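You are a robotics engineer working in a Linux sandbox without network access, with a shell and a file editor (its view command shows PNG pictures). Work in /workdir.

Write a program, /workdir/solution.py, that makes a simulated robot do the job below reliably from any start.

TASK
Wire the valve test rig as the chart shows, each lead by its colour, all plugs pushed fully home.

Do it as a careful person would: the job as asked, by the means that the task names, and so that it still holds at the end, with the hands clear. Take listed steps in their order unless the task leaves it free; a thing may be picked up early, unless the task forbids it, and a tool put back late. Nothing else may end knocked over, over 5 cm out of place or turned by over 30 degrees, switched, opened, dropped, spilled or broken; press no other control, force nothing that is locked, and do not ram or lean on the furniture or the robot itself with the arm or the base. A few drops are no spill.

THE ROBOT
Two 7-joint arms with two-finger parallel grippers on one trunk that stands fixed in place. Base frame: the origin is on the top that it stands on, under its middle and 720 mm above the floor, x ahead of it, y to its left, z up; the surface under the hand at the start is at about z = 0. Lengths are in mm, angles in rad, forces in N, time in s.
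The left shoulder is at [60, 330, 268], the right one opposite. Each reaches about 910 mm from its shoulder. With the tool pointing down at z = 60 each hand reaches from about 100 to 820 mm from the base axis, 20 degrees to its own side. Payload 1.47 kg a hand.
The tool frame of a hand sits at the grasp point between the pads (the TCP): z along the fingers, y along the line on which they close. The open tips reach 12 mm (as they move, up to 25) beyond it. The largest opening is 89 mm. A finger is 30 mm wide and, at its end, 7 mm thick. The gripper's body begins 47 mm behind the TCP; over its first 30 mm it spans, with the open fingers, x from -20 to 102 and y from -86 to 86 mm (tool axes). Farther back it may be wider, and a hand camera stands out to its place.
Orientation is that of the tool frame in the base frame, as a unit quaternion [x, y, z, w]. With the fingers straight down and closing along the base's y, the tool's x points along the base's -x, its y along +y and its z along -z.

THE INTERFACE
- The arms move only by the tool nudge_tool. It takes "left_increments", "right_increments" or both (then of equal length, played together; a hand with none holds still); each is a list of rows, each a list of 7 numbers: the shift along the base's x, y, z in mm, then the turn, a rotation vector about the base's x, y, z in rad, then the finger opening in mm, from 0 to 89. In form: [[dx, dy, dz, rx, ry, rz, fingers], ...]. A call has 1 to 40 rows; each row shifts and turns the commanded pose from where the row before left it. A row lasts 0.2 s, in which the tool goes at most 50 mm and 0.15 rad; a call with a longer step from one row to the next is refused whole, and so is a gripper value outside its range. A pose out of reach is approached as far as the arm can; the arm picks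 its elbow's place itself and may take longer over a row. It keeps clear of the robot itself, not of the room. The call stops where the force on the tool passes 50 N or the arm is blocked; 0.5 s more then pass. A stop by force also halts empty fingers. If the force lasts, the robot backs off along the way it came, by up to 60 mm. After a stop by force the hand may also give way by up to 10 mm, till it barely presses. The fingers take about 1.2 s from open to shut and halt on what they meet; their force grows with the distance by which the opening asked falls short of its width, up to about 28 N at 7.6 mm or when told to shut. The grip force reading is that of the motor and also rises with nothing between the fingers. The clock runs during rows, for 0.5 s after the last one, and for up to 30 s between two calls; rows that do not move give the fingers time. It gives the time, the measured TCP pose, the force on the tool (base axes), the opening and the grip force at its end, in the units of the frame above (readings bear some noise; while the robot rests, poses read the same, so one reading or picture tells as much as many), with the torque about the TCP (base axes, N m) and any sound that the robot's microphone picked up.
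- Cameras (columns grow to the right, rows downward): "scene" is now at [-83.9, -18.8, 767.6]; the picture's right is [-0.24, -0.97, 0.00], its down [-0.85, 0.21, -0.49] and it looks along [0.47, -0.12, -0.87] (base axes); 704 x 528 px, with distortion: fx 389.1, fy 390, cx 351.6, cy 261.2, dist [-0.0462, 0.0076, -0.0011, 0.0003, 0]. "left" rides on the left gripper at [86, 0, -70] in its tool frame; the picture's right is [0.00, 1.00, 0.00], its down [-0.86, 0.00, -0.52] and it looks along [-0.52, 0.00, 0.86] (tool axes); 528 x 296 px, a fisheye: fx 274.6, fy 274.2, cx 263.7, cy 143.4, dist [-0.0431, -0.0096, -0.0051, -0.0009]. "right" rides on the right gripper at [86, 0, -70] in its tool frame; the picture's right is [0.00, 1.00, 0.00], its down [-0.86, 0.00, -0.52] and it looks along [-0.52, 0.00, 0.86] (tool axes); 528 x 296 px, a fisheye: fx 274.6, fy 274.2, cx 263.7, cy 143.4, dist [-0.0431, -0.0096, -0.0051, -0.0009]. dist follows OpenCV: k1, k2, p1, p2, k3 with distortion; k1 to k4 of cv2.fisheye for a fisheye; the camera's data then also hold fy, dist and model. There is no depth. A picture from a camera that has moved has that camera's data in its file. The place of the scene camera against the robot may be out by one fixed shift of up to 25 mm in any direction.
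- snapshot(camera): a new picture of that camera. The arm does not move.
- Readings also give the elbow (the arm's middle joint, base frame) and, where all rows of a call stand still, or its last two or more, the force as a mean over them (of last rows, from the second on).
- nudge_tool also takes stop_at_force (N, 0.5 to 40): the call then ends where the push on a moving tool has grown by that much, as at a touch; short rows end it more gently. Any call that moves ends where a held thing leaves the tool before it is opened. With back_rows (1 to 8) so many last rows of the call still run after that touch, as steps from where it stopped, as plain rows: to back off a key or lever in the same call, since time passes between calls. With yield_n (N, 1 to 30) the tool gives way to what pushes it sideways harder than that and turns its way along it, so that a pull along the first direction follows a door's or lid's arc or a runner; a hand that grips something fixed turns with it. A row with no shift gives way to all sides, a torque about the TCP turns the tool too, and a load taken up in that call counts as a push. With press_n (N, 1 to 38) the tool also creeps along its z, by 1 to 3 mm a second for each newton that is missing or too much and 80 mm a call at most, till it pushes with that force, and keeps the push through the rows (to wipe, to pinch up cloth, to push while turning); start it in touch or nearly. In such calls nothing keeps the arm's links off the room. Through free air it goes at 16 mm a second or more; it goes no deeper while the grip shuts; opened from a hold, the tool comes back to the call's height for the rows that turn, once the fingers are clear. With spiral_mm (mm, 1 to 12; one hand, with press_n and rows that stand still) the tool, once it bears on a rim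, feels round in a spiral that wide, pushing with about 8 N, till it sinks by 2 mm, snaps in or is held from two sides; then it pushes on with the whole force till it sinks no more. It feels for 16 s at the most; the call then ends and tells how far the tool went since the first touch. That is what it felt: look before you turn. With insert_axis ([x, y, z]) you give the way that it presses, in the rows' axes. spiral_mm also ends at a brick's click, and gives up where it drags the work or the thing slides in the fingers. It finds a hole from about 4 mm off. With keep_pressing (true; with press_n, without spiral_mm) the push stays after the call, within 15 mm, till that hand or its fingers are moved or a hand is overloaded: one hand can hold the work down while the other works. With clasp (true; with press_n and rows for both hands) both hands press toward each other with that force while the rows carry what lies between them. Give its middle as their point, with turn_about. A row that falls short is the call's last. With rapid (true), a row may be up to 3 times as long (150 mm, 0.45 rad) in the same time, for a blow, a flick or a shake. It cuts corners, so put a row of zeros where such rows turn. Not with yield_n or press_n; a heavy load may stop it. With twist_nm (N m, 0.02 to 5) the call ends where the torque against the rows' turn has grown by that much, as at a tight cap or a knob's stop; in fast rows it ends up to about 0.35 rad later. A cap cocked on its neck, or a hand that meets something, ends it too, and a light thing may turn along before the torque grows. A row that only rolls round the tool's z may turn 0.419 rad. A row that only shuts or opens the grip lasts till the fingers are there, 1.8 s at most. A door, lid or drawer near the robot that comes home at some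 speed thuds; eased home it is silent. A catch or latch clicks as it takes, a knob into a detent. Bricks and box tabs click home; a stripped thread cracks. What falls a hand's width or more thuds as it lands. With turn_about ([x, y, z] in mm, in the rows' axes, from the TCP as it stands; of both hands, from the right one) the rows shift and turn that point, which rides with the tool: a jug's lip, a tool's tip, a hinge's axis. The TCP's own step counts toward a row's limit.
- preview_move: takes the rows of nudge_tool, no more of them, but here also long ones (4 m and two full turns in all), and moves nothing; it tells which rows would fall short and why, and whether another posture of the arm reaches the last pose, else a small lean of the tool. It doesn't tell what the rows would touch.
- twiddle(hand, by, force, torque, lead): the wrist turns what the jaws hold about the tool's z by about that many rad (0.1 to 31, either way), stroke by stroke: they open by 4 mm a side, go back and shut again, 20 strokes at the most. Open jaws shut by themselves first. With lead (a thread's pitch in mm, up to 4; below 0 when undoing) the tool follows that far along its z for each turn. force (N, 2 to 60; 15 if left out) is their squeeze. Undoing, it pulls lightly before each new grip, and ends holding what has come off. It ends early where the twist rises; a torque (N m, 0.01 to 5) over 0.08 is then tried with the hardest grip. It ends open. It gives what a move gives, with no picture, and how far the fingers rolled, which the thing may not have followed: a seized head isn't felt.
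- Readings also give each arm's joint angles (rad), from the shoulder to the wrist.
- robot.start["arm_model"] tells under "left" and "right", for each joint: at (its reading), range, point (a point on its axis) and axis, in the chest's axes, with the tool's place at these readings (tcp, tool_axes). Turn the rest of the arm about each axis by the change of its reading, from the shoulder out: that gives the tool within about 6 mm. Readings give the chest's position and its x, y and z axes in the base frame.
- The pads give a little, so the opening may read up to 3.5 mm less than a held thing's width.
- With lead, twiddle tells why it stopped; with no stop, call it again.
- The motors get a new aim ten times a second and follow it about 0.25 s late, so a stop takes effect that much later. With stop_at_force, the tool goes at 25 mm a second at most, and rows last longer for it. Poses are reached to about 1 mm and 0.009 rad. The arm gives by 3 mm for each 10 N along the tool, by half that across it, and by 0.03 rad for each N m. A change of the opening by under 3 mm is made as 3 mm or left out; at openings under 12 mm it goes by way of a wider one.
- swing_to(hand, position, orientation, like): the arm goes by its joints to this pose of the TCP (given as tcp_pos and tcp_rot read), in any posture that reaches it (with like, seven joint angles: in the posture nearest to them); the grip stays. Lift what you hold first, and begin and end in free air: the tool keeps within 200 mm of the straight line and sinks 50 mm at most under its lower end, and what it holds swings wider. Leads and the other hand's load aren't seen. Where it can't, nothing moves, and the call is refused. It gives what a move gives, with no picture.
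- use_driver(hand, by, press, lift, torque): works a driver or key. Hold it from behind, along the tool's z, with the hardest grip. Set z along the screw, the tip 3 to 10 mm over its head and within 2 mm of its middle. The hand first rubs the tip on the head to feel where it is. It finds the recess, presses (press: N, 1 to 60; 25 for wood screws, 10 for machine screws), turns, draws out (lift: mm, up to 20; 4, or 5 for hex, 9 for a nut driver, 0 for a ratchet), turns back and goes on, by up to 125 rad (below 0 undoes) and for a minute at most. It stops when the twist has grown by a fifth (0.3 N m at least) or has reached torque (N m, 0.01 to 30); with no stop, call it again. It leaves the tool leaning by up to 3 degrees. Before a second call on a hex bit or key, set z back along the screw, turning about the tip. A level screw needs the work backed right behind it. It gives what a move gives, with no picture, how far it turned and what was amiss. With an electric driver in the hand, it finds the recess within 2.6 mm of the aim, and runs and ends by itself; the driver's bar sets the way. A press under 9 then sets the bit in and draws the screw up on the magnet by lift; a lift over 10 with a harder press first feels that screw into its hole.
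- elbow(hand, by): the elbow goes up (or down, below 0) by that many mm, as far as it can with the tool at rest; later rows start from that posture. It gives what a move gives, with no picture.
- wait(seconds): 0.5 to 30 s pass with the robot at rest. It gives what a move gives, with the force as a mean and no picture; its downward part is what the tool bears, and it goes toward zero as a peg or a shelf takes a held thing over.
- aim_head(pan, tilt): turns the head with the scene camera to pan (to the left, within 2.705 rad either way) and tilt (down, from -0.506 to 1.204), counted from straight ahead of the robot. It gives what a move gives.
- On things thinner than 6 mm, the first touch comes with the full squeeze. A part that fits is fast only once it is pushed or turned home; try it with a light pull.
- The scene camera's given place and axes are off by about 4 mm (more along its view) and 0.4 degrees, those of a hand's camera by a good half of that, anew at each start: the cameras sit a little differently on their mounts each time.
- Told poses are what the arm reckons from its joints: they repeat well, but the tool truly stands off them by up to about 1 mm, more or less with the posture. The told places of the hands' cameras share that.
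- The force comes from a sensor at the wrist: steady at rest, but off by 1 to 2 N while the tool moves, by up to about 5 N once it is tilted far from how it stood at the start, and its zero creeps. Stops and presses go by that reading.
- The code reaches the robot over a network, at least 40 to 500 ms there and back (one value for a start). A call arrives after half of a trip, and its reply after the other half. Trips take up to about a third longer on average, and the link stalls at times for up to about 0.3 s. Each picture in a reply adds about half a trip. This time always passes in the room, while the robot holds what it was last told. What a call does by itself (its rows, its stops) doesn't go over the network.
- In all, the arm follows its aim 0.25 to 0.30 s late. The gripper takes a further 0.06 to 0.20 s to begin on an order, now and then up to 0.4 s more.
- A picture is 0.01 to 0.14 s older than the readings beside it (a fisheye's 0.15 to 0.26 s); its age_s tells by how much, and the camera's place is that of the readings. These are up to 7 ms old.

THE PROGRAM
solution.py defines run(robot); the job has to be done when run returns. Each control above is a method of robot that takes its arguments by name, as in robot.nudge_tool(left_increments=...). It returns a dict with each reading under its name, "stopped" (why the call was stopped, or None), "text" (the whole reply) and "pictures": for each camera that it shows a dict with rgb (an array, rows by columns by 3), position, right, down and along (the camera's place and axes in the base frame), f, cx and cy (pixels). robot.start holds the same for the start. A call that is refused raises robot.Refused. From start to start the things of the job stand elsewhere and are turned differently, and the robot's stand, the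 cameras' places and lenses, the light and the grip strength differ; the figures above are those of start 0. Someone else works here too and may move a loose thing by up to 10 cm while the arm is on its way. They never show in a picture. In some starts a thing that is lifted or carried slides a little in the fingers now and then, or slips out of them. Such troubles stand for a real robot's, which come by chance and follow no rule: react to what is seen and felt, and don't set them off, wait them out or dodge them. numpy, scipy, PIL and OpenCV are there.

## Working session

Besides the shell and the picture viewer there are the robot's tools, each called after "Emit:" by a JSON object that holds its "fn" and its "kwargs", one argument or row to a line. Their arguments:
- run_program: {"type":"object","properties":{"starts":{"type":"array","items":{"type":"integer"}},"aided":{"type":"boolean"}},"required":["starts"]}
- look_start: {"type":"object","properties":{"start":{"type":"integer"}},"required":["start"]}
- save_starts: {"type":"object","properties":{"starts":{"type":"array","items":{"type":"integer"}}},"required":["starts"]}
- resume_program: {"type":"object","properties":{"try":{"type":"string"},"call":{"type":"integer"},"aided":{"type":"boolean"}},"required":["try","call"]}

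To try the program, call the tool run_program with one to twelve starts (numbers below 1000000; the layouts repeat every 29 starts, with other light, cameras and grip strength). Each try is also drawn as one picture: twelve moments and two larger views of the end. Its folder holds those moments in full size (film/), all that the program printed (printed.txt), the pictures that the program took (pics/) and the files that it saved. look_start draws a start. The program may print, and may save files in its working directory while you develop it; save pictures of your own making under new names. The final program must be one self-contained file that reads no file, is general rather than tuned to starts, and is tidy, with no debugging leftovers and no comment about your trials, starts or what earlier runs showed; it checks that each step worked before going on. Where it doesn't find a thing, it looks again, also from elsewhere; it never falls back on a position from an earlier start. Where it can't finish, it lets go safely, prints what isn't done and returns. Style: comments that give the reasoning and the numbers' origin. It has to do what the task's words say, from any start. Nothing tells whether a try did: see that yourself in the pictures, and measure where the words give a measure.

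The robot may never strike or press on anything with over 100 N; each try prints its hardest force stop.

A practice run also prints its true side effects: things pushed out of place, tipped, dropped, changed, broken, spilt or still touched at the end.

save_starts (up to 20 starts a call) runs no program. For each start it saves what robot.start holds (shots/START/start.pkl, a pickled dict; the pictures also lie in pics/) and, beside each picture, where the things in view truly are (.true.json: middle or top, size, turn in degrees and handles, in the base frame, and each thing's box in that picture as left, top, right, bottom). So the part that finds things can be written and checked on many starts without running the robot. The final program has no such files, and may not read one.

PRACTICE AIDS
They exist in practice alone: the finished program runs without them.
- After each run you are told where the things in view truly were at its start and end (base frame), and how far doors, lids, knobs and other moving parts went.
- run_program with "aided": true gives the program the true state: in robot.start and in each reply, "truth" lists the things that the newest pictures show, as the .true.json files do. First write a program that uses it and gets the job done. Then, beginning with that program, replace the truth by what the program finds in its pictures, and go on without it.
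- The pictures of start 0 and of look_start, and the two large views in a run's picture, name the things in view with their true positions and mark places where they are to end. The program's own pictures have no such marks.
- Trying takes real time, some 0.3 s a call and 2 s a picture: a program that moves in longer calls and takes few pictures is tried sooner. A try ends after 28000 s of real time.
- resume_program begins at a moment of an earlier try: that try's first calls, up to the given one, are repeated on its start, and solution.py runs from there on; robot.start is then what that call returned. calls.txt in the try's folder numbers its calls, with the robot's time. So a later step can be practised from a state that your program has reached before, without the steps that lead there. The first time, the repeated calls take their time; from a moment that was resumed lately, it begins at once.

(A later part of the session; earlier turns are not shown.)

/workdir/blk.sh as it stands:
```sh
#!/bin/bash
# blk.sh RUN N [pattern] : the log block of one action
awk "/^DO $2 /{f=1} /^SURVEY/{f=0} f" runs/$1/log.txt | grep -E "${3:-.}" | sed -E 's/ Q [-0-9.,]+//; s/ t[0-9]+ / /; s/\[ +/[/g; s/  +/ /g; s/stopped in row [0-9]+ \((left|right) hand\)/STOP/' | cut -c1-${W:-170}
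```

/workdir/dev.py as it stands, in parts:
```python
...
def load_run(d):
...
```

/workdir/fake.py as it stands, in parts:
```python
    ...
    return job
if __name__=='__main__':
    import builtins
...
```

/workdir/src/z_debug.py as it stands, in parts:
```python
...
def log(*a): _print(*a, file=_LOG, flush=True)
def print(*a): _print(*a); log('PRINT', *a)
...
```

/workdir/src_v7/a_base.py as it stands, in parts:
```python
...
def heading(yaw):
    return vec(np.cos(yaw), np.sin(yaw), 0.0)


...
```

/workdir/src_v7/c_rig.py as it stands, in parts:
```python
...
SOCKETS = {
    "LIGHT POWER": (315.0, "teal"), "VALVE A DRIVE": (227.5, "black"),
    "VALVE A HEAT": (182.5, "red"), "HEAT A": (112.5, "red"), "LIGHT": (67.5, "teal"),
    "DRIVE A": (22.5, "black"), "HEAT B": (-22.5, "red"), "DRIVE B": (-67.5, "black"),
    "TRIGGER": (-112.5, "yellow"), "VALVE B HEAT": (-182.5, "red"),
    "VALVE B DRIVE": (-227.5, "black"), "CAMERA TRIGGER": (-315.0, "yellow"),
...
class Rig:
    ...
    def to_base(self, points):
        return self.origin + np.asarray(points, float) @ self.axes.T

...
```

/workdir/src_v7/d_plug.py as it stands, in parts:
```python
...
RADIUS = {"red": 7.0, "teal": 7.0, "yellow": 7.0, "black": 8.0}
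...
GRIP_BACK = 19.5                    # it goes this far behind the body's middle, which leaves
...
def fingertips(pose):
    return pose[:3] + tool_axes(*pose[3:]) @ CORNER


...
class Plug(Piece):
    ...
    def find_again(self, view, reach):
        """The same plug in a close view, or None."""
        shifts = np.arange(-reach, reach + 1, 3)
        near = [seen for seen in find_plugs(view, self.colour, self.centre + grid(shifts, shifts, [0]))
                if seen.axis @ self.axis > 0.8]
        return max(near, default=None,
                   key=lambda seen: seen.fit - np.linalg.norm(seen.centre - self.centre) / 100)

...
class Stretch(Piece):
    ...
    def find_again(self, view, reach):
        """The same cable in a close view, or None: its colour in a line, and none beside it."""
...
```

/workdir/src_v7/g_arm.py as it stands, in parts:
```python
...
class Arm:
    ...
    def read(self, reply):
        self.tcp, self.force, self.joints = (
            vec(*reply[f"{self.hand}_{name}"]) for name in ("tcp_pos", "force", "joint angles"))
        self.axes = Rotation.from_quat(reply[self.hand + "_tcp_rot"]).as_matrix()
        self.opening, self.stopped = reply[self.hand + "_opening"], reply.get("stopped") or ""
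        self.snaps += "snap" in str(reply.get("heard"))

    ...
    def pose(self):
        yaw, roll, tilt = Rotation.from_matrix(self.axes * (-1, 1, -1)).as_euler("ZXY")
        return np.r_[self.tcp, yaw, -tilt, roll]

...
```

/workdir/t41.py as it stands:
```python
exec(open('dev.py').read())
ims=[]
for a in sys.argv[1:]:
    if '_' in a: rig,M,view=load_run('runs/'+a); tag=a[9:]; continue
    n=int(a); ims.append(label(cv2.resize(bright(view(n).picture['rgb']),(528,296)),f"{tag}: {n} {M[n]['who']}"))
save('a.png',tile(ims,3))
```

```bash
cd /workdir && python t41.py 045_start181 51 55 73 76 83 146 174 182 191; W=200 ./blk.sh 045_start181 66 | cut -c1-150
```

```text
DO 66 connect right HEAT A socket [374.3 -25.3 40. ] aim [1.4 0.7 -0.5] [-129.5 95.1 27.1 -165.7 10. 0. ]
67 approach<hover r swing -> [331.5 -312.4 454.5] [-92.3 -3.1 11.9] F [0.1 0.1 -0.3] M [-2 2 0] op 23.6 g 0.1 gap 187 q4 1.89 q7 -1.40 
68 approach<hover r swing -> [303.3 -123.9 358.5] [-124.4 -7.4 2.5] F [-0.1 0. 0.2] M [-2 0 -1] op 23.6 g 0.1 gap 136 q4 2.15 q7 -0.57 
69 approach<hover r swing -> [229.8 -43. 189.6] [-165.6 -0.2 -10.1] F [0.1 0.1 0. ] M [-3 3 -1] op 23.6 g 0.1 gap 80 q4 2.42 q7 0.24 
70 approach<hover r swing -> [229.8 -42.7 146. ] [-165.7 -0. -10.3] F [0. 0.1 -0.2] M [-2 2 -1] op 23.6 g 0.2 gap 84 q4 2.49 q7 0.27 
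71 approach<hover r swing -> [230.1 -42.3 102.2] [-165.7 -0. -10.3] F [0. 0. -0.1] M [-2 2 -2] op 23.6 g 0.1 gap 73 q4 2.54 q7 0.23 
72 hover<connect r nudge [0. 0. 0.] -> [230. -42.2 102. ] [-165.7 -0. -10.2] F [0.1 -0.1 -0.1] M [0 3 -2] op 23.6 g 0.0 gap 73 q4 2.54 q7 0.23 
73 hover<connect snap right
74 travel<come_near r swing -> [240.7 -50.1 52.2] [176.5 -0.2 -10.1] F [0.1 0.2 0. ] M [-4 2 -2] op 23.6 g 0.1 gap 60 q4 2.60 q7 0.36 
75 come_near<connect r nudge [0. 0. 0.] -> [240.5 -50.5 52.1] [176.5 -0. -10.2] F [0. 0.1 -0.2] M [-4 3 -1] op 23.6 g 0.1 gap 60 q4 2.60 q7 0.37 
76 come_near<connect snap right
77 comb<connect r nudge stop [-7.4 4.4 0. ] -> [233.1 -45.6 52.1] [-151.3 -0.1 -9.8] F [0.1 -0.1 -0.3] M [-1 3 -2] op 23.6 g 0.0 gap 64 q4 2.57 q7 0.0
78 land<comb r nudge stop [0. -0.5 -7. ] -> [232.4 -46.7 45.1] [-151.4 -0. -9.9] F [0. 0. -0.1] M [-2 2 -2] op 23.9 g 0.0 gap 62 q4 2.57 q7 0.01 
79 touch_down<<genexpr> r nudge stop [0.7 0.6 -22. ] -> [233.2 -45.2 27.3] [-151.5 0.4 -10.2] F [-0.2 0.3 0.2] M [-2 0 -1] op 23.9 g 0.0 gap 50 q4 2.5
80 comb<connect r nudge [0. 0. 1.5] -> [233.2 -45.6 28.3] [-151.5 0.4 -10.2] F [0. 0.2 -0.2] M [-5 1 -2] op 23.6 g 0.0 gap 51 q4 2.56 q7 -0.02 
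81 comb<connect r nudge stop [10.5 5.7 0. ] -> [243.9 -39.9 29.1] [-151.5 0.4 -10.2] F [-0.1 -0.1 -0.1] M [-2 2 -1] op 23.9 g 0.1 gap 44 q4 2.52 q7 -0
82 comb<connect r nudge [0. 0. 0.] -> [243.8 -40.2 29. ] [-151.5 0.4 -10.2] F [0. -0.1 0. ] M [-2 0 -1] op 23.9 g 0.2 gap 44 q4 2.52 q7 -0.04 
83 comb<connect snap right
84 land<take r nudge stop [-5.8 -7.5 0. ] -> [238. -47.3 28.7] [-168.1 0.1 -9.8] F [0. 0. -0.2] M [-2 2 -2] op 23.6 g 0.0 gap 52 q4 2.58 q7 0.16 
85 touch_down<<genexpr> r nudge stop [-0. -0.4 -5.6] -> [237.9 -47.8 27.2] [-168. 0.1 -9.9] F [-0.1 -0.3 0.4] M [-1 5 -1] op 23.6 g 0.1 gap 51 q4 2.58
86 take<connect r nudge [0. 0. 0.] -> [238. -47.6 27.5] [-167.9 -0.2 -10.1] F [-0.1 -0.2 0.9] M [-2 7 -2] op 13.9 g 28.2 gap 52 q4 2.58 q7 0.15 
87 lift<connect r nudge stop [0. 0. 25.] -> [237.8 -47.8 51.8] [-167.9 -0.1 -10. ] F [0. 0.1 -0.5] M [-3 2 -2] op 13.9 g 27.8 gap 63 q4 2.58 q7 0.20 
88 travel<connect r swing -> [239.1 -48.4 66.7] [-167.9 0.3 -10. ] F [0.2 0.5 -0.4] M [-7 5 0] op 13.9 g 28.1 gap 69 q4 2.57 q7 0.24 
89 travel<connect r swing -> [239. -47.6 84.1] [-167.9 0.3 -10.1] F [0.1 0.5 -0.4] M [-6 4 0] op 13.9 g 27.6 gap 74 q4 2.56 q7 0.26 
90 travel<connect r swing -> [237.6 -47.4 102.2] [-167.9 0.3 -10.1] F [0.1 0.2 -0.6] M [-3 3 -1] op 13.9 g 28.1 gap 79 q4 2.55 q7 0.28 
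91 travel<connect r swing -> [248.2 -43.8 101.5] [-146.8 -0. -10.2] F [0. 0. -0.2] M [-2 4 -1] op 13.9 g 27.9 gap 86 q4 2.50 q7 0.07 
92 travel<connect r swing -> [257.8 -40.4 100.2] [-125.5 -0. -10.1] F [-0.1 0. -0.1] M [-2 0 -1] op 13.9 g 28.6 gap 96 q4 2.48 q7 -0.14 
93 travel<connect r swing -> [267.9 -36.4 99.8] [-104.4 -0.1 -10.1] F [0.3 -0.3 -0.2] M [3 5 -1] op 13.9 g 27.8 gap 103 q4 2.46 q7 -0.38 
94 travel<connect r swing -> [278.1 -33.3 98.1] [-82.8 0. -10.2] F [0.1 0. -0.2] M [1 1 0] op 13.6 g 27.8 gap 107 q4 2.46 q7 -0.67 
95 travel<connect r swing -> [289.6 -31.1 97.5] [-62.2 -0. -9.9] F [0.1 -0.1 -0.3] M [0 0 0] op 13.6 g 27.8 gap 108 q4 2.48 q7 -0.99 
96 travel<connect r swing -> [301.3 -29. 96. ] [-41.7 -0. -10.2] F [0.2 -0.1 -0.3] M [1 1 1] op 13.6 g 27.7 gap 111 q4 2.51 q7 -1.32 
97 travel<connect r swing -> [312.7 -26.8 95.8] [-20.8 -0.2 -9.8] F [0.1 -0.1 -0.3] M [1 -1 2] op 13.6 g 27.6 gap 108 q4 2.54 q7 -1.71 
98 travel<connect r swing -> [324.2 -24.2 94.8] [-0.3 0. -9.9] F [0.2 0.2 -0.4] M [-1 0 1] op 13.6 g 27.5 gap 107 q4 2.56 q7 -2.11 
99 travel<connect r swing -> [326.5 -24.3 94.9] [-0.3 0.1 -9.9] F [0.1 0.1 -0.5] M [0 -2 1] op 13.6 g 27.6 gap 109 q4 2.56 q7 -2.11 
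100 insert<connect r nudge [1.2 -0.2 -34.9] -> [328.5 -24.4 59.4] [0.2 -0. -9.9] F [0.1 0.1 -0.1] M [-3 2 2] op 13.6 g 28.3 gap 112 q4 2.55 q7 -1.85 
101 insert<connect r nudge stop [8.2 -0.1 0.6] -> [336.1 -24.9 60.7] [0.2 -0. -10.4] F [0.1 0.2 -0.2] M [-3 0 1] op 13.6 g 27.6 gap 109 q4 2.54 q7 -1.
102 insert<connect r nudge [3.1 0.4 -0.7] -> [339.3 -24.8 59.5] [-0.3 0. -9.8] F [0.1 0.1 -0.2] M [-1 0 1] op 13.6 g 28.2 gap 105 q4 2.52 q7 -1.84 
103 push<insert r nudge [5. -0. 0.] -> [344.6 -25. 59.8] [-0.3 0. -9.9] F [0.1 0.2 -0.3] M [-3 0 1] op 13.6 g 27.7 gap 102 q4 2.52 q7 -1.86 
104 push<insert r nudge [2.7 0. -0. ] -> [346.5 -24.7 59.6] [0.2 -0. -9.8] F [0.3 0.4 -0.1] M [-6 2 0] op 13.6 g 28.0 gap 100 q4 2.51 q7 -1.87 
105 push<insert r nudge [2.7 0.1 0. ] -> [349.5 -24.7 59.3] [-0.3 0.1 -10.3] F [0. 0.1 -0.2] M [-1 0 2] op 13.6 g 27.9 gap 99 q4 2.50 q7 -1.84 
106 push<insert r nudge [2.7 -0. 0. ] -> [351.9 -24.8 59.7] [-0. -0.2 -10.1] F [0. 0.3 -0.1] M [-5 1 1] op 13.6 g 27.6 gap 98 q4 2.49 q7 -1.85 
107 push<insert r nudge [2.7 0.1 0. ] -> [353.6 -24.3 59.5] [0.1 -0.2 -9.9] F [-3. -0.1 0.6] M [-6 8 -1] op 13.6 g 27.8 gap 96 q4 2.49 q7 -1.86 
108 push<insert r nudge [2.7 -0.1 0.2] -> [353.8 -24.1 59. ] [0.1 -0.4 -9.6] F [-7.3 -0.6 0.8] M [-5 20 0] op 13.6 g 28.2 gap 95 q4 2.48 q7 -1.87 
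109 push<insert r nudge [2.7 -0.2 0.3] -> [353.8 -24.2 58.4] [0.4 0.1 -9.5] F [-12.7 -1.1 1.8] M [-9 30 -2] op 13.6 g 27.5 gap 95 q4 2.49 q7 -1.87 
110 push<insert r nudge [2.7 -0.4 0.6] -> [353.9 -24.3 58.5] [0.4 0.1 -9.4] F [-16.3 -0.7 3.6] M [-7 37 0] op 13.6 g 28.0 gap 95 q4 2.49 q7 -1.88 
111 push<insert r nudge [2.7 -0.2 1.1] -> [353.9 -24. 58.4] [0.1 -0.2 -9.5] F [-21.3 -1. 4.1] M [-2 49 0] op 13.6 g 27.8 gap 94 q4 2.48 q7 -1.87 
112 push<insert r nudge [2.7 -0.3 1.3] -> [353.9 -23.9 58.4] [0.2 -0.4 -9.5] F [-25.3 -0.6 2.1] M [-4 62 -1] op 13.6 g 27.7 gap 94 q4 2.48 q7 -1.86 
113 push<insert r nudge [2.7 -0.2 0.7] -> [354. -24.2 58.5] [0.2 0.1 -9.3] F [-29.8 0.3 2.1] M [-2 75 1] op 13.6 g 27.3 gap 95 q4 2.49 q7 -1.88 
114 push<insert r nudge [-1.8 0.1 -0.3] -> [352.6 -24.2 57.7] [0.2 -0. -12.2] F [-28.5 -0.6 2.2] M [-6 69 0] op 13.6 g 28.0 gap 100 q4 2.51 q7 -1.78 
115 push<insert r nudge [-1.6 -0.2 -0.3] -> [351.5 -24.1 56.4] [0. 0.1 -14.8] F [-27.6 1.3 -1.7] M [-1 71 4] op 13.6 g 27.7 gap 106 q4 2.52 q7 -1.67 
116 push<insert r nudge [-1.1 0.4 -1.5] -> [350.3 -24.3 55.3] [0. 0.2 -17.6] F [-26.5 -0.1 -0.8] M [-4 63 2] op 13.6 g 28.3 gap 112 q4 2.54 q7 -1.55 
117 push<insert r nudge [1.3 -0.1 1.6] -> [352.1 -24.1 57.1] [-0. 0. -13.6] F [-25.6 -0.1 -1. ] M [-5 65 1] op 13.6 g 28.0 gap 102 q4 2.52 q7 -1.72 
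118 push<insert r nudge [1.7 -0.1 1.2] -> [353.5 -24. 58.3] [-0.5 -0.1 -10.1] F [-26.7 -0.4 0.4] M [-4 67 -1] op 13.6 g 27.9 gap 96 q4 2.49 q7 -1.84 
119 push<insert r nudge [0.9 -0.2 1.2] -> [354.8 -24.1 59.4] [-0. -0.1 -7.3] F [-25.9 2. -0.7] M [-2 68 3] op 13.6 g 27.7 gap 91 q4 2.47 q7 -1.94 
120 push<insert r nudge [-0.4 0.6 -1.1] -> [353.5 -24. 58.5] [-0. -0.2 -10. ] F [-28. -0.9 1.2] M [-7 72 -1] op 13.6 g 28.1 gap 95 q4 2.49 q7 -1.85 
121 push<insert r nudge [2.7 -0.3 0.4] -> [353.6 -24. 58.6] [0.1 -0.4 -9.8] F [-30.7 -1.1 1. ] M [-8 79 -2] op 13.6 g 28.1 gap 95 q4 2.48 q7 -1.86 
122 push<insert r nudge [2.7 -0.4 0.4] -> [354. -24.2 58.7] [0.2 -0. -9.6] F [-36.1 -0.8 3.5] M [-4 87 -7] op 13.6 g 28.1 gap 95 q4 2.49 q7 -1.87 
123 push<insert r nudge [-21.8 2.1 -6.7] -> [353.8 -23.9 58.7] [-0.4 -0.1 -9.9] F [-0.4 -0.2 0. ] M [-1 0 1] op 13.6 g 28.2 gap 95 q4 2.49 q7 -1.85 
124 insert<connect r nudge [0. 0. 0.] -> [353.8 -23.9 58.6] [-0.4 -0.1 -9.9] F [-0.2 0.1 -0.2] M [-3 -1 2] op 23.6 g 0.1 gap 95 q4 2.49 q7 -1.85 
125 shove<insert r nudge stop [-36.1 -0.6 1.1] -> [316.9 -24.1 60.6] [0.3 -0. -10. ] F [0.2 0. -0.1] M [-3 1 2] op 23.6 g 0.1 gap 110 q4 2.58 q7 -1.87
126 shove<insert r nudge [0. 0. 0.] -> [316.9 -24.1 60.6] [0.3 -0.1 -10. ] F [0. -0.2 0. ] M [-2 1 2] op 9.6 g 0.3 gap 110 q4 2.58 q7 -1.87 
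127 shove<insert r nudge [2.7 -0. 0. ] -> [319.9 -24.2 60.5] [-0.2 -0.2 -10. ] F [0. -0.2 -0.3] M [-2 -1 2] op 9.6 g 0.1 gap 113 q4 2.57 q7 -1.86 
128 shove<insert r nudge [2.7 -0. 0. ] -> [322.8 -24.2 60.9] [-0.2 -0.2 -9.9] F [-1.1 -0.7 3.5] M [-5 5 2] op 9.6 g 0.2 gap 115 q4 2.56 q7 -1.86 
129 shove<insert r nudge [2.7 -0. 0. ] -> [325.1 -24.1 61.5] [-0.2 0.2 -10. ] F [-1.5 -0.6 5.1] M [-10 6 1] op 9.6 g 0.5 gap 115 q4 2.56 q7 -1.87 
130 shove<insert r nudge [2.7 -0. 0. ] -> [328.3 -23.5 62.4] [0.2 0.2 -9.9] F [-1.5 -0.7 6.1] M [-11 9 1] op 9.6 g 0.1 gap 114 q4 2.56 q7 -1.89 
131 shove<insert r nudge [2.7 -0. 0. ] -> [331.2 -23.2 63.1] [-0.2 0.2 -10.3] F [-1.4 -0.9 7. ] M [-11 7 1] op 9.6 g 0.2 gap 113 q4 2.55 q7 -1.86 
132 shove<insert r nudge [2.7 -0. 0. ] -> [334.7 -23.2 63.2] [-0.1 -0.3 -9.9] F [-1.2 -1.2 8.5] M [-12 9 1] op 9.6 g 0.2 gap 110 q4 2.53 q7 -1.87 
133 shove<insert r nudge [-0.4 0.9 2.6] -> [333.9 -23.1 63.5] [-0.2 -0.4 -9.9] F [-0.6 -0.6 3.7] M [-6 4 2] op 9.6 g 0.2 gap 110 q4 2.53 q7 -1.87 
134 shove<insert r nudge [0. 0. 0.] -> [333.1 -23.6 62.4] [-0.1 0.2 -9.9] F [0. 0.1 0.2] M [-3 0 2] op 23.6 g 0.0 gap 111 q4 2.54 q7 -1.88 
135 insert<connect r nudge stop [19.6 -0.9 -2.4] -> [353.2 -24.2 60.8] [-0.1 -0.3 -9.9] F [0.1 0.2 0. ] M [-4 1 1] op 23.6 g 0.1 gap 97 q4 2.49 q7 -1.
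136 insert<connect r nudge [0. 0. 0.] -> [352.8 -24.2 60.5] [-0.1 -0.3 -10.4] F [0.1 0.3 -0.1] M [-6 1 1] op 0.0 g 22.5 gap 98 q4 2.49 q7 -1.85 
137 insert<connect r nudge [-25.1 -0.3 -0.5] -> [327.1 -24.3 59.7] [0.4 0.1 -9.8] F [0. 0.2 -0.1] M [-3 1 2] op 0.0 g 22.4 gap 113 q4 2.56 q7 -1.87 
138 insert<connect r nudge [0. 0. 35.] -> [327.4 -24.8 95. ] [0.4 0.2 -9.9] F [0. 0. 0.] M [-1 0 2] op 0.0 g 22.8 gap 114 q4 2.56 q7 -2.12 
139 connect<work r nudge [0. 0. 0.] -> [327.5 -24.6 95.3] [0.4 0.2 -9.8] F [0. 0. -0.2] M [0 -1 2] op 23.9 g 0.0 gap 114 q4 2.56 q7 -2.12 
PRINT HEAT A: the plug did not go into its socket
140 park<let_go r swing -> [295.7 -24.6 143.3] [0.4 0.2 -10. ] F [0.1 0. 0.1] M [0 2 2] op 23.9 g 0.0 gap 117 q4 2.57 q7 -2.23 
141 park<let_go r swing -> [264.4 -23.9 190.5] [0.4 0.3 -10.1] F [-0.1 0.2 -0.1] M [-3 -1 2] op 23.9 g 0.0 gap 99 q4 2.55 q7 -2.26 
142 park<let_go r swing -> [381.7 -218.6 385.1] [-30.7 5.6 -0.1] F [0. 0.4 -0.1] M [-7 0 0] op 23.9 g 0.1 gap 119 q4 2.09 q7 -2.25 
143 park<let_go r swing -> [281. -525.4 450.3] [-67.5 -0.1 20. ] F [0. 0.3 0. ] M [-6 1 -1] op 23.9 g 0.0 gap 75 q4 1.62 q7 -2.25 
144 scene_view<survey snap scene
145 survey<work l nudge [0. 0. 0.] -> [280.1 273.9 449.6] [11.6 -0. 20.3] F [0.6 1.2 -1. ] M [-15 10 3] op 18.3 g 0.0 gap 244 q4 1.81 q7 -2.55 
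146 survey<work snap left
147 survey<work r nudge [0. 0. 0.] -> [280.1 -525.5 449.9] [-67.5 0. 19.8] F [0. 0.1 -0.1] M [-4 1 -1] op 23.9 g 0.1 gap 74 q4 1.62 q7 -2.25 
148 survey<work snap right
```

View /workdir/v/a.png

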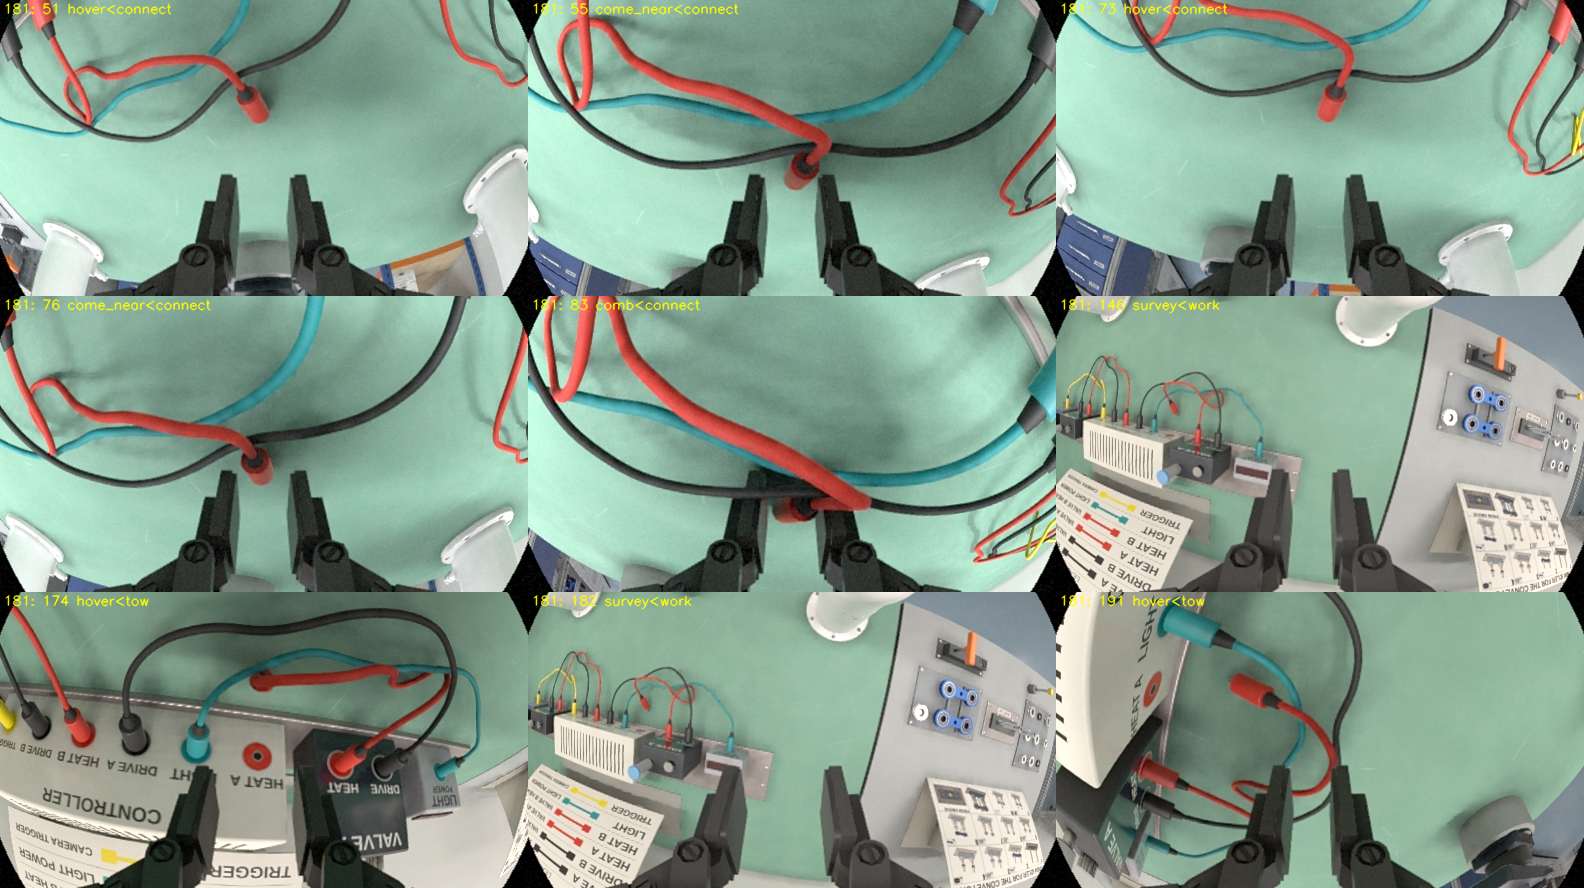

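```bash
cd /workdir && cat dev.py && cat src/b_cam.py | sed -n 1,176p
```

```text
import pickle,glob,json,sys,time
for f in sorted(glob.glob('/workdir/src/[a-w]_*.py')): exec(compile(open(f).read(),f,'exec'))
np.set_printoptions(precision=2,suppress=True,linewidth=190)
def hand_of(r,h): return np.array(r[h+'_tcp_pos']),Rotation.from_quat(r[h+'_tcp_rot']).as_matrix(),r[h+'_opening']
def load12(s):
    D=pickle.load(open(f'/workdir/runs/012_start{s}/views.pkl','rb')); st=pickle.load(open(f'/workdir/shots/{s}/start.pkl','rb'))
    M={'scene':np.zeros(3)}
    for h in HANDS:
        M[h]=calibrate_mount([View(st['pictures'][h],hand=hand_of(st,h))]+[View(v['pic'],hand=hand_of(v['r'],h)) for v in D if v['cam']==h and v['tag']=='park'])
    V={(v['tag'],v['cam']):View(v['pic'],M[v['cam']],None if v['cam']=='scene' else hand_of(v['r'],v['cam'])) for v in D}
    T={(t['name'].split()[0],tuple(t['centre'])) for v in D for t in v['truth'] if 'plug' in t['name']}
    return V,M,T
def painted(v):
    p=v.paint
    im=p['red'][...,None]*vec(255,0,0)+p['teal'][...,None]*vec(0,200,255)+p['yellow'][...,None]*vec(255,255,0)+p['black'][...,None]*vec(255,255,255)+p['mat'][...,None]*vec(0,60,0)+(1-v.clear)[...,None]*vec(70,0,70)
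    return np.clip(im,0,255).astype('u1')
def save(name,im): cv2.imwrite('/workdir/v/'+name,np.ascontiguousarray(im[...,::-1]))
def load_run(d):
    M=pickle.load(open(d+'/meta.pkl','rb')); fs=[f for f in sorted(glob.glob(d+'/pics/*.png'),key=lambda f:int(f.split('/')[-1].split('_')[0])) if '/000_' not in f]
    info=M['info']; out={}
    for m,f in zip(M['meta'],fs):
        assert f.endswith(m['cam']+'.png'),(f,m['cam'])
        m['file']=f; out[m['n']]=m
    def view(n):
        m=out[n]; pic=dict(m['pic'],rgb=cv2.imread(m['file'])[...,::-1].copy())
        return View(pic,info[m['cam']],None if m['cam']=='scene' else hand_of(m['r'],m['cam']))
    return Rig(*info['rig']),out,view
def bright(im,g=.7): im=np.array(im,float); return (255*np.clip(im/np.percentile(im,99.7),0,1)**g).astype('u1')
def tile(ims,cols):
    ims=list(ims)
    while len(ims)%cols: ims.append(np.zeros_like(ims[0]))
    return np.vstack([np.hstack(ims[i:i+cols]) for i in range(0,len(ims),cols)])
def label(im,t): im=np.ascontiguousarray(im); cv2.putText(im,str(t),(3,13),0,.45,(255,255,0),1,cv2.LINE_AA); return im
def log_states(d):
    """(n, who, hand, pose, joints, other joints, line) of each motion"""
    import re
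    out=[]; last={}
    for l in open(d+'/log.txt'):
        m=re.match(r'(\d+) t\d+ (\S+) ([lr]) .*-> \[([^\]]*)\] \[([^\]]*)\].* q4 (\S+) q7 (\S+)',l)
        if not m or 'aim_h' in l: continue
        h=HANDS[m[3]=='r']; p=np.array(m[4].split(),float); e=np.radians(np.array(m[5].split(),float)); pose=np.r_[p,e[0],-e[2],e[1]]
        Q=postures(h,p,tool_axes(*pose[3:]),0.01); Q=Q[abs(Q[:,4])<2.2]
        if not len(Q): continue
        c=abs(Q[:,6]-float(m[7]))+abs(Q[:,3]-float(m[6]))+(0.02*abs(Q-last[h]).sum(1) if h in last else 0.02*abs(Q[:,[0,2,4]]).sum(1)); last[h]=Q[c.argmin()]
        out.append((int(m[1]),m[2],h,pose,last[h],last.get(HANDS[h=='left']),l))
    return out
class Stub:
    class Refused(Exception): pass
def restore(d,n):
    """the job of a run just after its survey at call n"""
    M=pickle.load(open(d+'/meta.pkl','rb')); st=M['states'][n]; rig,P,view=load_run(d)
    rb=Stub(); rb.start=pickle.load(open('/workdir/shots/0/start.pkl','rb')); job=Job(rb); job.rig,job.scene_mount=Rig(*st['rig']),st['scene']
    for e,x in zip(job.ends,st['ends']):
        vars(e).update({k:v for k,v in x.items() if k in vars(e)}); e.plug=x['plug'] and Plug(*x['plug'])
    job.rig.boxes=np.array([*FIXTURES,*(e.box for e in job.ends if e.seated)])
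    for a,k in zip(job.arms,(2,3)):
        a.read({**rb.start,**P[n+2*k-1]['r']}); a.mount=st[a.hand]; a.grip=OPEN; a.aim_error=st['aim'][k-2]; a.home=st['home'][k-2]
    job.table=Table(job.rig,[view(n+k) for k in (1,3,5)])
    for c in RADIUS: match_plugs(job.table,[e for e in job.ends if e.colour==c])
    return job
def end_of(job,name): return [e for e in job.ends if e.name==name][0]
def top_view(rig,v,x0=-330,x1=20,y0=-560,y1=560,s=2):
    P=rig.to_base(grid(np.arange(x1,x0,-s),np.arange(y1,y0,-s),[3])); im=sample(np.asarray(v.picture['rgb']),v.project(P)); return im.reshape(len(np.arange(x1,x0,-s)),-1,3)
def story(d,upto=10**6,pick=None,cols=2,name='a.png'):
    rig,M,view=load_run(d); L=[l for l in open(d+'/log.txt') if l.startswith(('SURVEY','DO'))]; ims=[]
    for l,nx in zip(L,L[1:]+['']):
        if l.startswith('SURVEY') and int(l.split()[1])<=upto:
            n=int(l.split()[1]); ims.append(label(bright(top_view(rig,view(n+1))),f"{n} "+(nx.split(' socket')[0].split(' ',2)[2] if nx.startswith('DO') else '')))
    save(name,tile(ims if pick is None else [ims[k] for k in pick],cols))


# ------------------------------------------------------------------------------- pictures

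def sample(image, pixels):
    """Bilinear values of an image at an array of (column, row) pairs."""
    flat = pixels.reshape(-1, 2).astype(np.float32)
    grid = np.resize(flat, (len(flat) // 1024 + 1, 1024, 2))      # remap limits both sides
    values = cv2.remap(image, grid, None, cv2.INTER_LINEAR, borderMode=cv2.BORDER_REPLICATE)
    return values.reshape((-1,) + image.shape[2:])[:len(flat)].reshape(
        pixels.shape[:-1] + image.shape[2:])


def ramp(value, none, full):
    return np.clip((value - none) / (full - none), 0, 1)


def grid(*ranges):
    """All combinations of the ranges' values, one to a row."""
    return np.stack(np.meshgrid(*ranges, indexing="ij"), -1).reshape(-1, len(ranges)).astype(float)


def climb(score, start, steps, rounds=4):
    """Local maximum of a vectorised score, by ever finer grids of five values to an axis."""
    best, offsets = np.array(start, float), grid(*[np.arange(-2, 3)] * len(steps)) * steps
    for _ in range(rounds):
        values = score(best + offsets)
        best, offsets = best + offsets[values.argmax()], offsets / 2
    return best, values.max()


class View:
    """A picture with its camera. mount is a shift that corrects the camera's told place, in
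    its own axes; hand is (TCP, tool axes, opening) if it rides on a gripper."""

    def __init__(self, picture, mount=(0, 0, 0), hand=None):
        self.picture, self.hand = picture, hand
        self.axes = np.array([picture["right"], picture["down"], picture["along"]], float).T
        self.position = picture["position"] + self.axes @ mount

    def project(self, points):
        x, y, z = np.moveaxis((points - self.position) @ self.axes, -1, 0)
        lens, k = self.picture, self.picture["dist"]
        r = np.maximum(np.hypot(x, y), 1e-9)
        angle = np.minimum(np.arctan2(r, z), 1.25)
        if lens["model"] == "fisheye":
            t = angle * angle
            scale = angle * (1 + t * (k[0] + t * (k[1] + t * (k[2] + t * k[3])))) / r
        else:
            t = np.tan(angle) ** 2
            scale = np.sqrt(t) * (1 + t * (k[0] + t * k[1])) / r
        return np.stack([lens["cx"] + lens["f"] * x * scale,
                         lens["cy"] + lens["fy"] * y * scale], -1)

    def pixel_size(self, points):
        return np.linalg.norm(points - self.position, axis=-1) / self.picture["f"]

    @cached_property
    def clear(self):
        """1 where the picture shows the room: inside its edge and not behind the own fingers."""
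        rows, columns = np.shape(self.picture["rgb"])[:2]
        mask = np.zeros((rows, columns), np.uint8)
        mask[1:-1, 1:-1] = 1
        if self.hand is not None:
            # The fisheye's image circle ends at 0.96 of its focal length.
            v, u = np.mgrid[:rows, :columns]
            mask[np.hypot(u - self.picture["cx"], v - self.picture["cy"])
                 > 0.94 * self.picture["f"]] = 0
            tcp, axes, opening = self.hand
            tip = finger_tip(opening)
            for side in (1, -1):
                # Fingertip, finger and knuckle: reach outward, and ends behind the tip.
                for wide, near, far in ((8.5, -0.5, 20), (14.5, 13, 50), (33, 48, 62), (52, 60, 85)):
                    corners = grid((-15.5, 0, 15.5), (-0.3, wide), (tip - near, tip - far))
                    corners = (corners + Y * opening / 2) * (1, side, 1)
                    outline = np.round(self.project(tcp + corners @ axes.T)).astype(np.int32)
                    cv2.fillConvexPoly(mask, cv2.convexHull(outline), 0)
        return mask.astype(np.float32)

    @cached_property
    def paint(self):
        """How much each pixel has of each lead's colour, and of the bare mat. Colours are log
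        ratios to the green mat, which cancels light and cast: red/green is +1.5 on red, -0.6 on
        teal and +0.33 on anything grey, blue/green is -1.3 on yellow. Each ramp passes one half
        where the lead covers half a pixel."""
        rgb = cv2.GaussianBlur(np.asarray(self.picture["rgb"], np.float32), (0, 0), 0.7) + 4
        r, g, b = np.moveaxis(rgb, -1, 0)
        green = (g > 1.18 * r) & (g > 1.08 * b) & (g > 30)
        if green.sum() < 200:
            green = g > 0
        u, v = (np.log(c / g) - np.median(np.log(c / g)[green]) for c in (r, b))
        mat = ramp(np.hypot(u, v), 0.16, 0.08)
        # The mat's brightness nearby tells a black lead from a shadow.
        light = ((cv2.GaussianBlur(g * mat, (0, 0), 9) + 0.01 * np.median(g[green]))
                 / (cv2.GaussianBlur(mat, (0, 0), 9) + 0.01))
        bright, grey = g / light, np.minimum(ramp(u, 0.62, 0.42), ramp(v, -0.15, -0.03))
        maps = {"red": np.minimum(ramp(u, 0.42, 0.86), ramp(v, -0.6, -0.3)),
                "teal": np.minimum(ramp(u, -0.1, -0.38), ramp(v, -0.08, 0.04)),
                "yellow": ramp(bright * (1 - np.exp(v)), 0.2, 0.75) * ramp(u, 0.1, 0.3),
                "black": np.minimum.reduce([ramp(bright, 0.88, 0.52), ramp(u, 0.0, 0.13), grey]),
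                "metal": np.minimum.reduce([ramp(bright, 0.6, 0.85), ramp(u, 0.05, 0.17), grey]),
                "mat": mat}
        if self.hand is not None:       # from close by, a plug has a pale stripe of highlight
            for name, pale in (("black", ramp(u, 0.05, 0.17) * grey),
                               ("teal", ramp(u, 0.1, 0.0) * ramp(v, 0.04, 0.12))):
                stripe = np.minimum(ndimage.grey_closing(maps[name], (1, 17)), pale)
                maps[name] = np.maximum(maps[name], stripe)
        # A cable seen from afar is too thin to reach its full colour; a black one is known by
        # being dark and away from the others.
        cyan = (b - r) / light
        cables = {"red cable": np.minimum(ramp(u, 0.42, 0.62), ramp(v, -0.3, -0.15)),
                  "teal cable": ramp(cyan - np.median(cyan[green]), 0.06, 0.16) * ramp(u, 0, -0.1),
                  "yellow cable": ramp(v, -0.2, -0.45) * ramp(u, 0.1, 0.25)}
        coloured = ndimage.maximum_filter(np.maximum.reduce(list(cables.values())), 5)
        maps.update(cables, **{"black cable": ramp(bright, 0.88, 0.7) * ramp(coloured, 0.8, 0.4)})
        return {name: (shade * self.clear).astype(np.float32) for name, shade in maps.items()}

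    def shade(self, colour, points):
        return sample(self.paint[colour], self.project(points))

    def shows(self, points):
        return sample(self.clear, self.project(points)) > 0.5


def finger_tip(opening):
    """How far the fingertips stand beyond the TCP: they swing on links 55 mm long."""
    return np.sqrt(55.0 ** 2 - (opening / 2 - 9.0) ** 2) - 30.0


def calibrate_mount(views):
    """The correction of a hand camera's place that fits the outline of its own open fingers.
    The brightest of several pictures gives the dark fingers a light ground all round."""
    tcp, axes, opening = views[-1].hand
    picture, half = views[-1].picture, opening / 2
    bright = np.max([np.asarray(view.picture["rgb"], np.float32)[..., 1] for view in views], 0)
    # Straight edges of a finger in the tool frame: from, to, outward, number of points.
    edges = (((15, half + 2, 10.8), (15, half + 5.5, 10.8), Z, 6),
             ((15, half + 7.15, 10), (15, half + 7.15, -1), Y, 10),
             ((15, half + 8.1, -8), (15, half + 8.1, -21), Y, 10),
             ((11, half, 11.47), (-11, half, 11.47), Z, 14),
             ((-14.95, half, 6), (-14.95, half, -15), -X, 14))
    points, outward, along = np.moveaxis(np.array(
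        [np.array([point, out, unit(np.subtract(b, a))]) * (1, side, 1) @ axes.T
         for side in (1, -1) for a, b, out, count in edges for point in np.linspace(a, b, count)]),
        1, 0)
    points = points + tcp
    told = View(picture)
    pixels = told.project(points)
    normal = unit(told.project(points + 0.1 * along) - pixels)[:, ::-1] * (1, -1)
    normal *= np.sign((normal * (told.project(points + 0.1 * outward) - pixels)).sum(1))[:, None]

    # Coarse: the shift in the picture and along the view with dark inside and light outside.
    shifts, logs, best = grid(np.arange(-20, 21), np.arange(-20, 21)), np.log(bright + 15), -np.inf
    for depth in np.arange(-9, 9.1, 1.5):
        at = View(picture, depth * Z).project(points) + shifts[:, None]
        inside = sample(logs, at - 2 * normal)
        fit = (np.minimum(sample(logs, at + 2 * normal) - inside, 0.7) - inside).mean(1)
        if fit.max() > best:
            best, pixels = fit.max(), at[fit.argmax()]
            mount = np.r_[-0.4 * shifts[fit.argmax()], depth]     # 0.4 mm to a pixel

    # Fine: each edge to a fraction of a pixel, weighed against the told place's accuracy.
    across = np.arange(-4, 4.01, 0.25)
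    for _ in range(3):
        profile = sample(bright, pixels[:, None] + across[:, None] * normal[:, None])
        dark, light = profile[:, :5].mean(1), profile[:, -5:].mean(1)
        share = np.clip((profile - dark[:, None]) / np.maximum(light - dark, 1)[:, None], -0.1, 1.1)
        edge = pixels + (4.125 - 0.25 * share.sum(1))[:, None] * normal

        def misfit(guess):
            off = ((View(picture, guess).project(points) - edge) * normal).sum(1)
            return np.r_[off * (light - dark > 25) / 0.5, guess / 3]

        mount = optimize.least_squares(misfit, mount, loss="soft_l1").x
        pixels = View(picture, mount).project(points)
    return mount
```

```bash
cd /workdir && nproc && cat > t100.py <<'E'
exec(open('dev.py').read())
import re, multiprocessing as mp
def pairs(d):
    rig,M,view=load_run(d); out=[]; L=open(d+'/log.txt').read().split('\n')
    for i,l in enumerate(L):
        if l.startswith('DO') and ' connect ' in l:
            name=re.search(r'(?:left|right) (.*) socket',l)[1]; g=np.array(re.findall(r'\[([^\]]*)\]',l)[2].split(),float)
            blk=[]
            for m in L[i+1:]:
                if m.startswith('SURVEY'): break
                blk.append(m)
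            hv=[int(m.split()[0]) for m in blk if 'hover<connect snap' in m]; lo=[int(m.split()[0]) for m in blk if 'come_near<connect snap' in m]
            res=[m[6:] for m in blk if m.startswith('PRINT')]; probes=sum(' push<insert' in m and '[5' in m.split('->')[0].replace('[ ','[') for m in blk); shove=any('shove' in m for m in blk)
            if not hv: continue
            col=SOCKETS[name][1]; pose=np.r_[rig.to_base(g[:3]),np.radians(g[3:])]; ax=heading(pose[3])
            p0=Plug(col,fingertips(pose)+GRIP_BACK*ax+RADIUS[col]*Z,ax)
            p1=p0.find_again(view(hv[0]),27); p2=p1 and lo and p1.find_again(view(lo[0]),9)
            t=lambda p:(p.centre,p.axis,p.fit) if p else None
            out.append(dict(d=d,name=name,col=col,hv=hv[0],lo=lo[0] if lo else None,p0=t(p0),p1=t(p1),p2=t(p2),res=res,probes=probes,shove=shove))
    return out
if __name__=='__main__':
    ds=[d for d in sorted(glob.glob('runs/04[345]_*')+glob.glob('runs/033_*')) if glob.glob(d+'/meta.pkl')]
    with mp.Pool(4) as P: R=sum(P.map(pairs,ds),[])
    pickle.dump(R,open('pairs.pkl','wb')); print(len(R))
    for r in R:
        f1=r['p1'][2] if r['p1'] else 0; f2=r['p2'][2] if r['p2'] else 0
        fw=(r['p2'][0]-r['p1'][0])@r['p1'][1] if r['p2'] else np.nan
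        r['fw']=fw
        if f1<0.62 or f2<0.62 or abs(fw)>1.8 or r['res'] or r['probes']>1: print(r['d'][5:],r['hv'],r['lo'],r['name'],'%.2f %.2f fw %.1f'%(f1,f2,fw),'probes',r['probes'],'shove' if r['shove'] else '',[x.split(': ')[1] for x in r['res']])
    print(np.nanpercentile([r['fw'] for r in R],[1,5,25,50,75,95,99]))
E
time python t100.py
```

```text
2
325
033_start146 388 391 HEAT B 0.92 0.90 fw 0.4 probes 2 shove []
033_start147 240 243 DRIVE B 0.74 0.66 fw -2.0 probes 1  []
033_start150 144 147 DRIVE B 0.87 0.78 fw 2.5 probes 1  []
033_start150 477 480 VALVE A DRIVE 0.84 0.79 fw 1.9 probes 1  []
033_start150 543 None VALVE B DRIVE 0.77 0.00 fw nan probes 0  ['no room for the fingers']
033_start151 632 635 VALVE A DRIVE 0.91 0.00 fw nan probes 1 shove []
033_start152 191 None DRIVE B 0.76 0.00 fw nan probes 0  ['no room for the fingers']
033_start152 346 349 DRIVE A 0.85 0.61 fw 1.6 probes 1  []
033_start154 777 780 VALVE B DRIVE 0.70 0.65 fw 3.0 probes 1  []
033_start161 211 214 DRIVE B 0.79 0.59 fw 2.5 probes 1  []
033_start161 368 None LIGHT 0.71 0.00 fw nan probes 0  ['no room for the fingers']
033_start161 528 531 VALVE A HEAT 0.81 0.80 fw -2.2 probes 1  []
033_start164 198 201 DRIVE B 0.78 0.55 fw 6.1 probes 1  []
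033_start164 505 508 LIGHT 0.92 0.92 fw -0.3 probes 0  ['a finger came down on something']
033_start167 286 289 LIGHT 0.90 0.89 fw 1.2 probes 0  ['the lead snagged']
033_start167 316 319 DRIVE A 0.86 0.66 fw -1.8 probes 1  []
033_start167 375 None VALVE A HEAT 0.89 0.00 fw nan probes 0  ['no room for the fingers']
033_start167 394 397 VALVE B HEAT 0.91 0.90 fw 0.6 probes 0  ['a finger came down on something']
033_start167 529 532 VALVE A DRIVE 0.91 0.60 fw -2.2 probes 1  []
033_start167 587 590 VALVE B DRIVE 0.66 0.74 fw 1.5 probes 1  ['the plug did not go into its socket']
033_start167 657 660 VALVE B DRIVE 0.62 0.56 fw 1.1 probes 1 shove ['the plug did not go into its socket']
033_start167 782 None LIGHT 0.83 0.00 fw nan probes 0  ['no room for the fingers']
033_start167 800 803 VALVE B DRIVE 0.62 0.82 fw -1.5 probes 1 shove ['the plug did not go into its socket']
033_start167 927 930 VALVE B DRIVE 0.68 0.67 fw -0.9 probes 0  ['the lead is not where it was seen']
033_start167 950 None VALVE B DRIVE 0.00 0.00 fw nan probes 0  ['the lead is not where it was seen']
033_start167 968 972 LIGHT 0.56 0.74 fw 1.2 probes 0  ['the lead snagged']
033_start167 1077 1080 VALVE B DRIVE 0.70 0.67 fw 2.1 probes 1 shove ['the plug did not go into its socket']
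033_start167 1157 1160 VALVE B DRIVE 0.63 0.82 fw -3.9 probes 1  ['the plug did not go into its socket']
033_start167 1365 None VALVE B DRIVE 0.77 0.00 fw nan probes 0  ['no room for the fingers']
033_start167 1426 1429 VALVE B DRIVE 0.67 0.65 fw 0.4 probes 4  []
043_start154 561 None VALVE B HEAT 0.94 0.00 fw nan probes 0  ['no way on for the right arm']
043_start167 77 None HEAT A 0.90 0.00 fw nan probes 0  ['no room for the fingers']
043_start167 349 352 VALVE B HEAT 0.89 0.90 fw 0.8 probes 0  ['a finger came down on something']
043_start167 487 490 VALVE B DRIVE 0.65 0.57 fw 2.8 probes 1  ['the plug did not go into its socket']
043_start167 557 None LIGHT 0.78 0.00 fw nan probes 0  ['no room for the fingers']
043_start167 573 576 LIGHT POWER 0.92 0.90 fw 0.7 probes 2  []
043_start167 773 776 VALVE A DRIVE 0.90 0.62 fw -1.4 probes 2  []
043_start167 906 909 VALVE B DRIVE 0.55 0.47 fw 4.1 probes 1  ['the plug did not go into its socket']
043_start167 1025 1028 VALVE B DRIVE 0.78 0.78 fw 1.0 probes 2  []
043_start174 203 206 DRIVE B 0.77 0.56 fw 4.4 probes 1  []
043_start174 774 777 LIGHT POWER 0.83 0.73 fw 3.7 probes 1  []
043_start175 634 637 VALVE B DRIVE 0.74 0.65 fw -3.0 probes 1  []
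043_start178 155 158 DRIVE B 0.79 0.81 fw -0.9 probes 0  ['a finger came down on something']
043_start178 808 811 VALVE B DRIVE 0.73 0.62 fw -0.6 probes 1  []
043_start179 509 512 VALVE A DRIVE 0.89 0.85 fw 0.3 probes 0  ['a finger came down on something']
043_start179 535 539 VALVE B DRIVE 0.74 0.63 fw -2.0 probes 1  []
043_start179 601 604 LIGHT POWER 0.88 0.79 fw 0.1 probes 2  []
043_start181 76 79 HEAT A 0.90 0.88 fw 0.7 probes 0  ['a finger came down on something']
043_start181 300 303 LIGHT 0.88 0.78 fw -0.3 probes 2  []
043_start181 835 None HEAT A 0.75 0.00 fw nan probes 0  ['no room for the fingers']
043_start183 710 713 VALVE A DRIVE 0.88 0.82 fw -0.2 probes 0  ['a finger came down on something']
043_start183 1011 None VALVE A HEAT 0.87 0.00 fw nan probes 0  ['no room for the fingers']
043_start183 1128 1131 VALVE A DRIVE 0.88 0.85 fw -1.1 probes 0  ['a finger came down on something']
043_start183 1157 1160 VALVE A HEAT 0.87 0.84 fw 1.0 probes 0  ['the lead snagged']
043_start183 1202 1205 VALVE A HEAT 0.69 0.73 fw -3.8 probes 0  ['a finger came down on something']
043_start183 1231 1234 VALVE A HEAT 0.78 0.70 fw 5.1 probes 0  ['the lead snagged']
043_start196 480 483 VALVE B HEAT 0.82 0.86 fw -0.1 probes 0  ['a finger came down on something']
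043_start196 675 678 VALVE B DRIVE 0.63 0.59 fw 1.6 probes 3 shove ['the right arm was stopped in row 3 (right hand)']
044_start181 52 56 HEAT A 0.54 0.00 fw nan probes 0  ['the lead is not where it was seen']
044_start181 72 75 HEAT A 0.54 0.00 fw nan probes 0  ['the lead is not where it was seen']
044_start181 92 95 HEAT A 0.55 0.00 fw nan probes 0  ['the lead is not where it was seen', 'HEAT A']
045_start181 51 55 HEAT A 0.57 0.00 fw nan probes 0  ['the lead is not where it was seen']
045_start181 73 76 HEAT A 0.63 0.00 fw nan probes 1 shove ['the plug did not go into its socket']
[-2.22 -1.31 -0.18  0.31  0.75  1.53  4.1 ]
real	0m22.714s
user	0m37.480s
sys	0m4.650s
```

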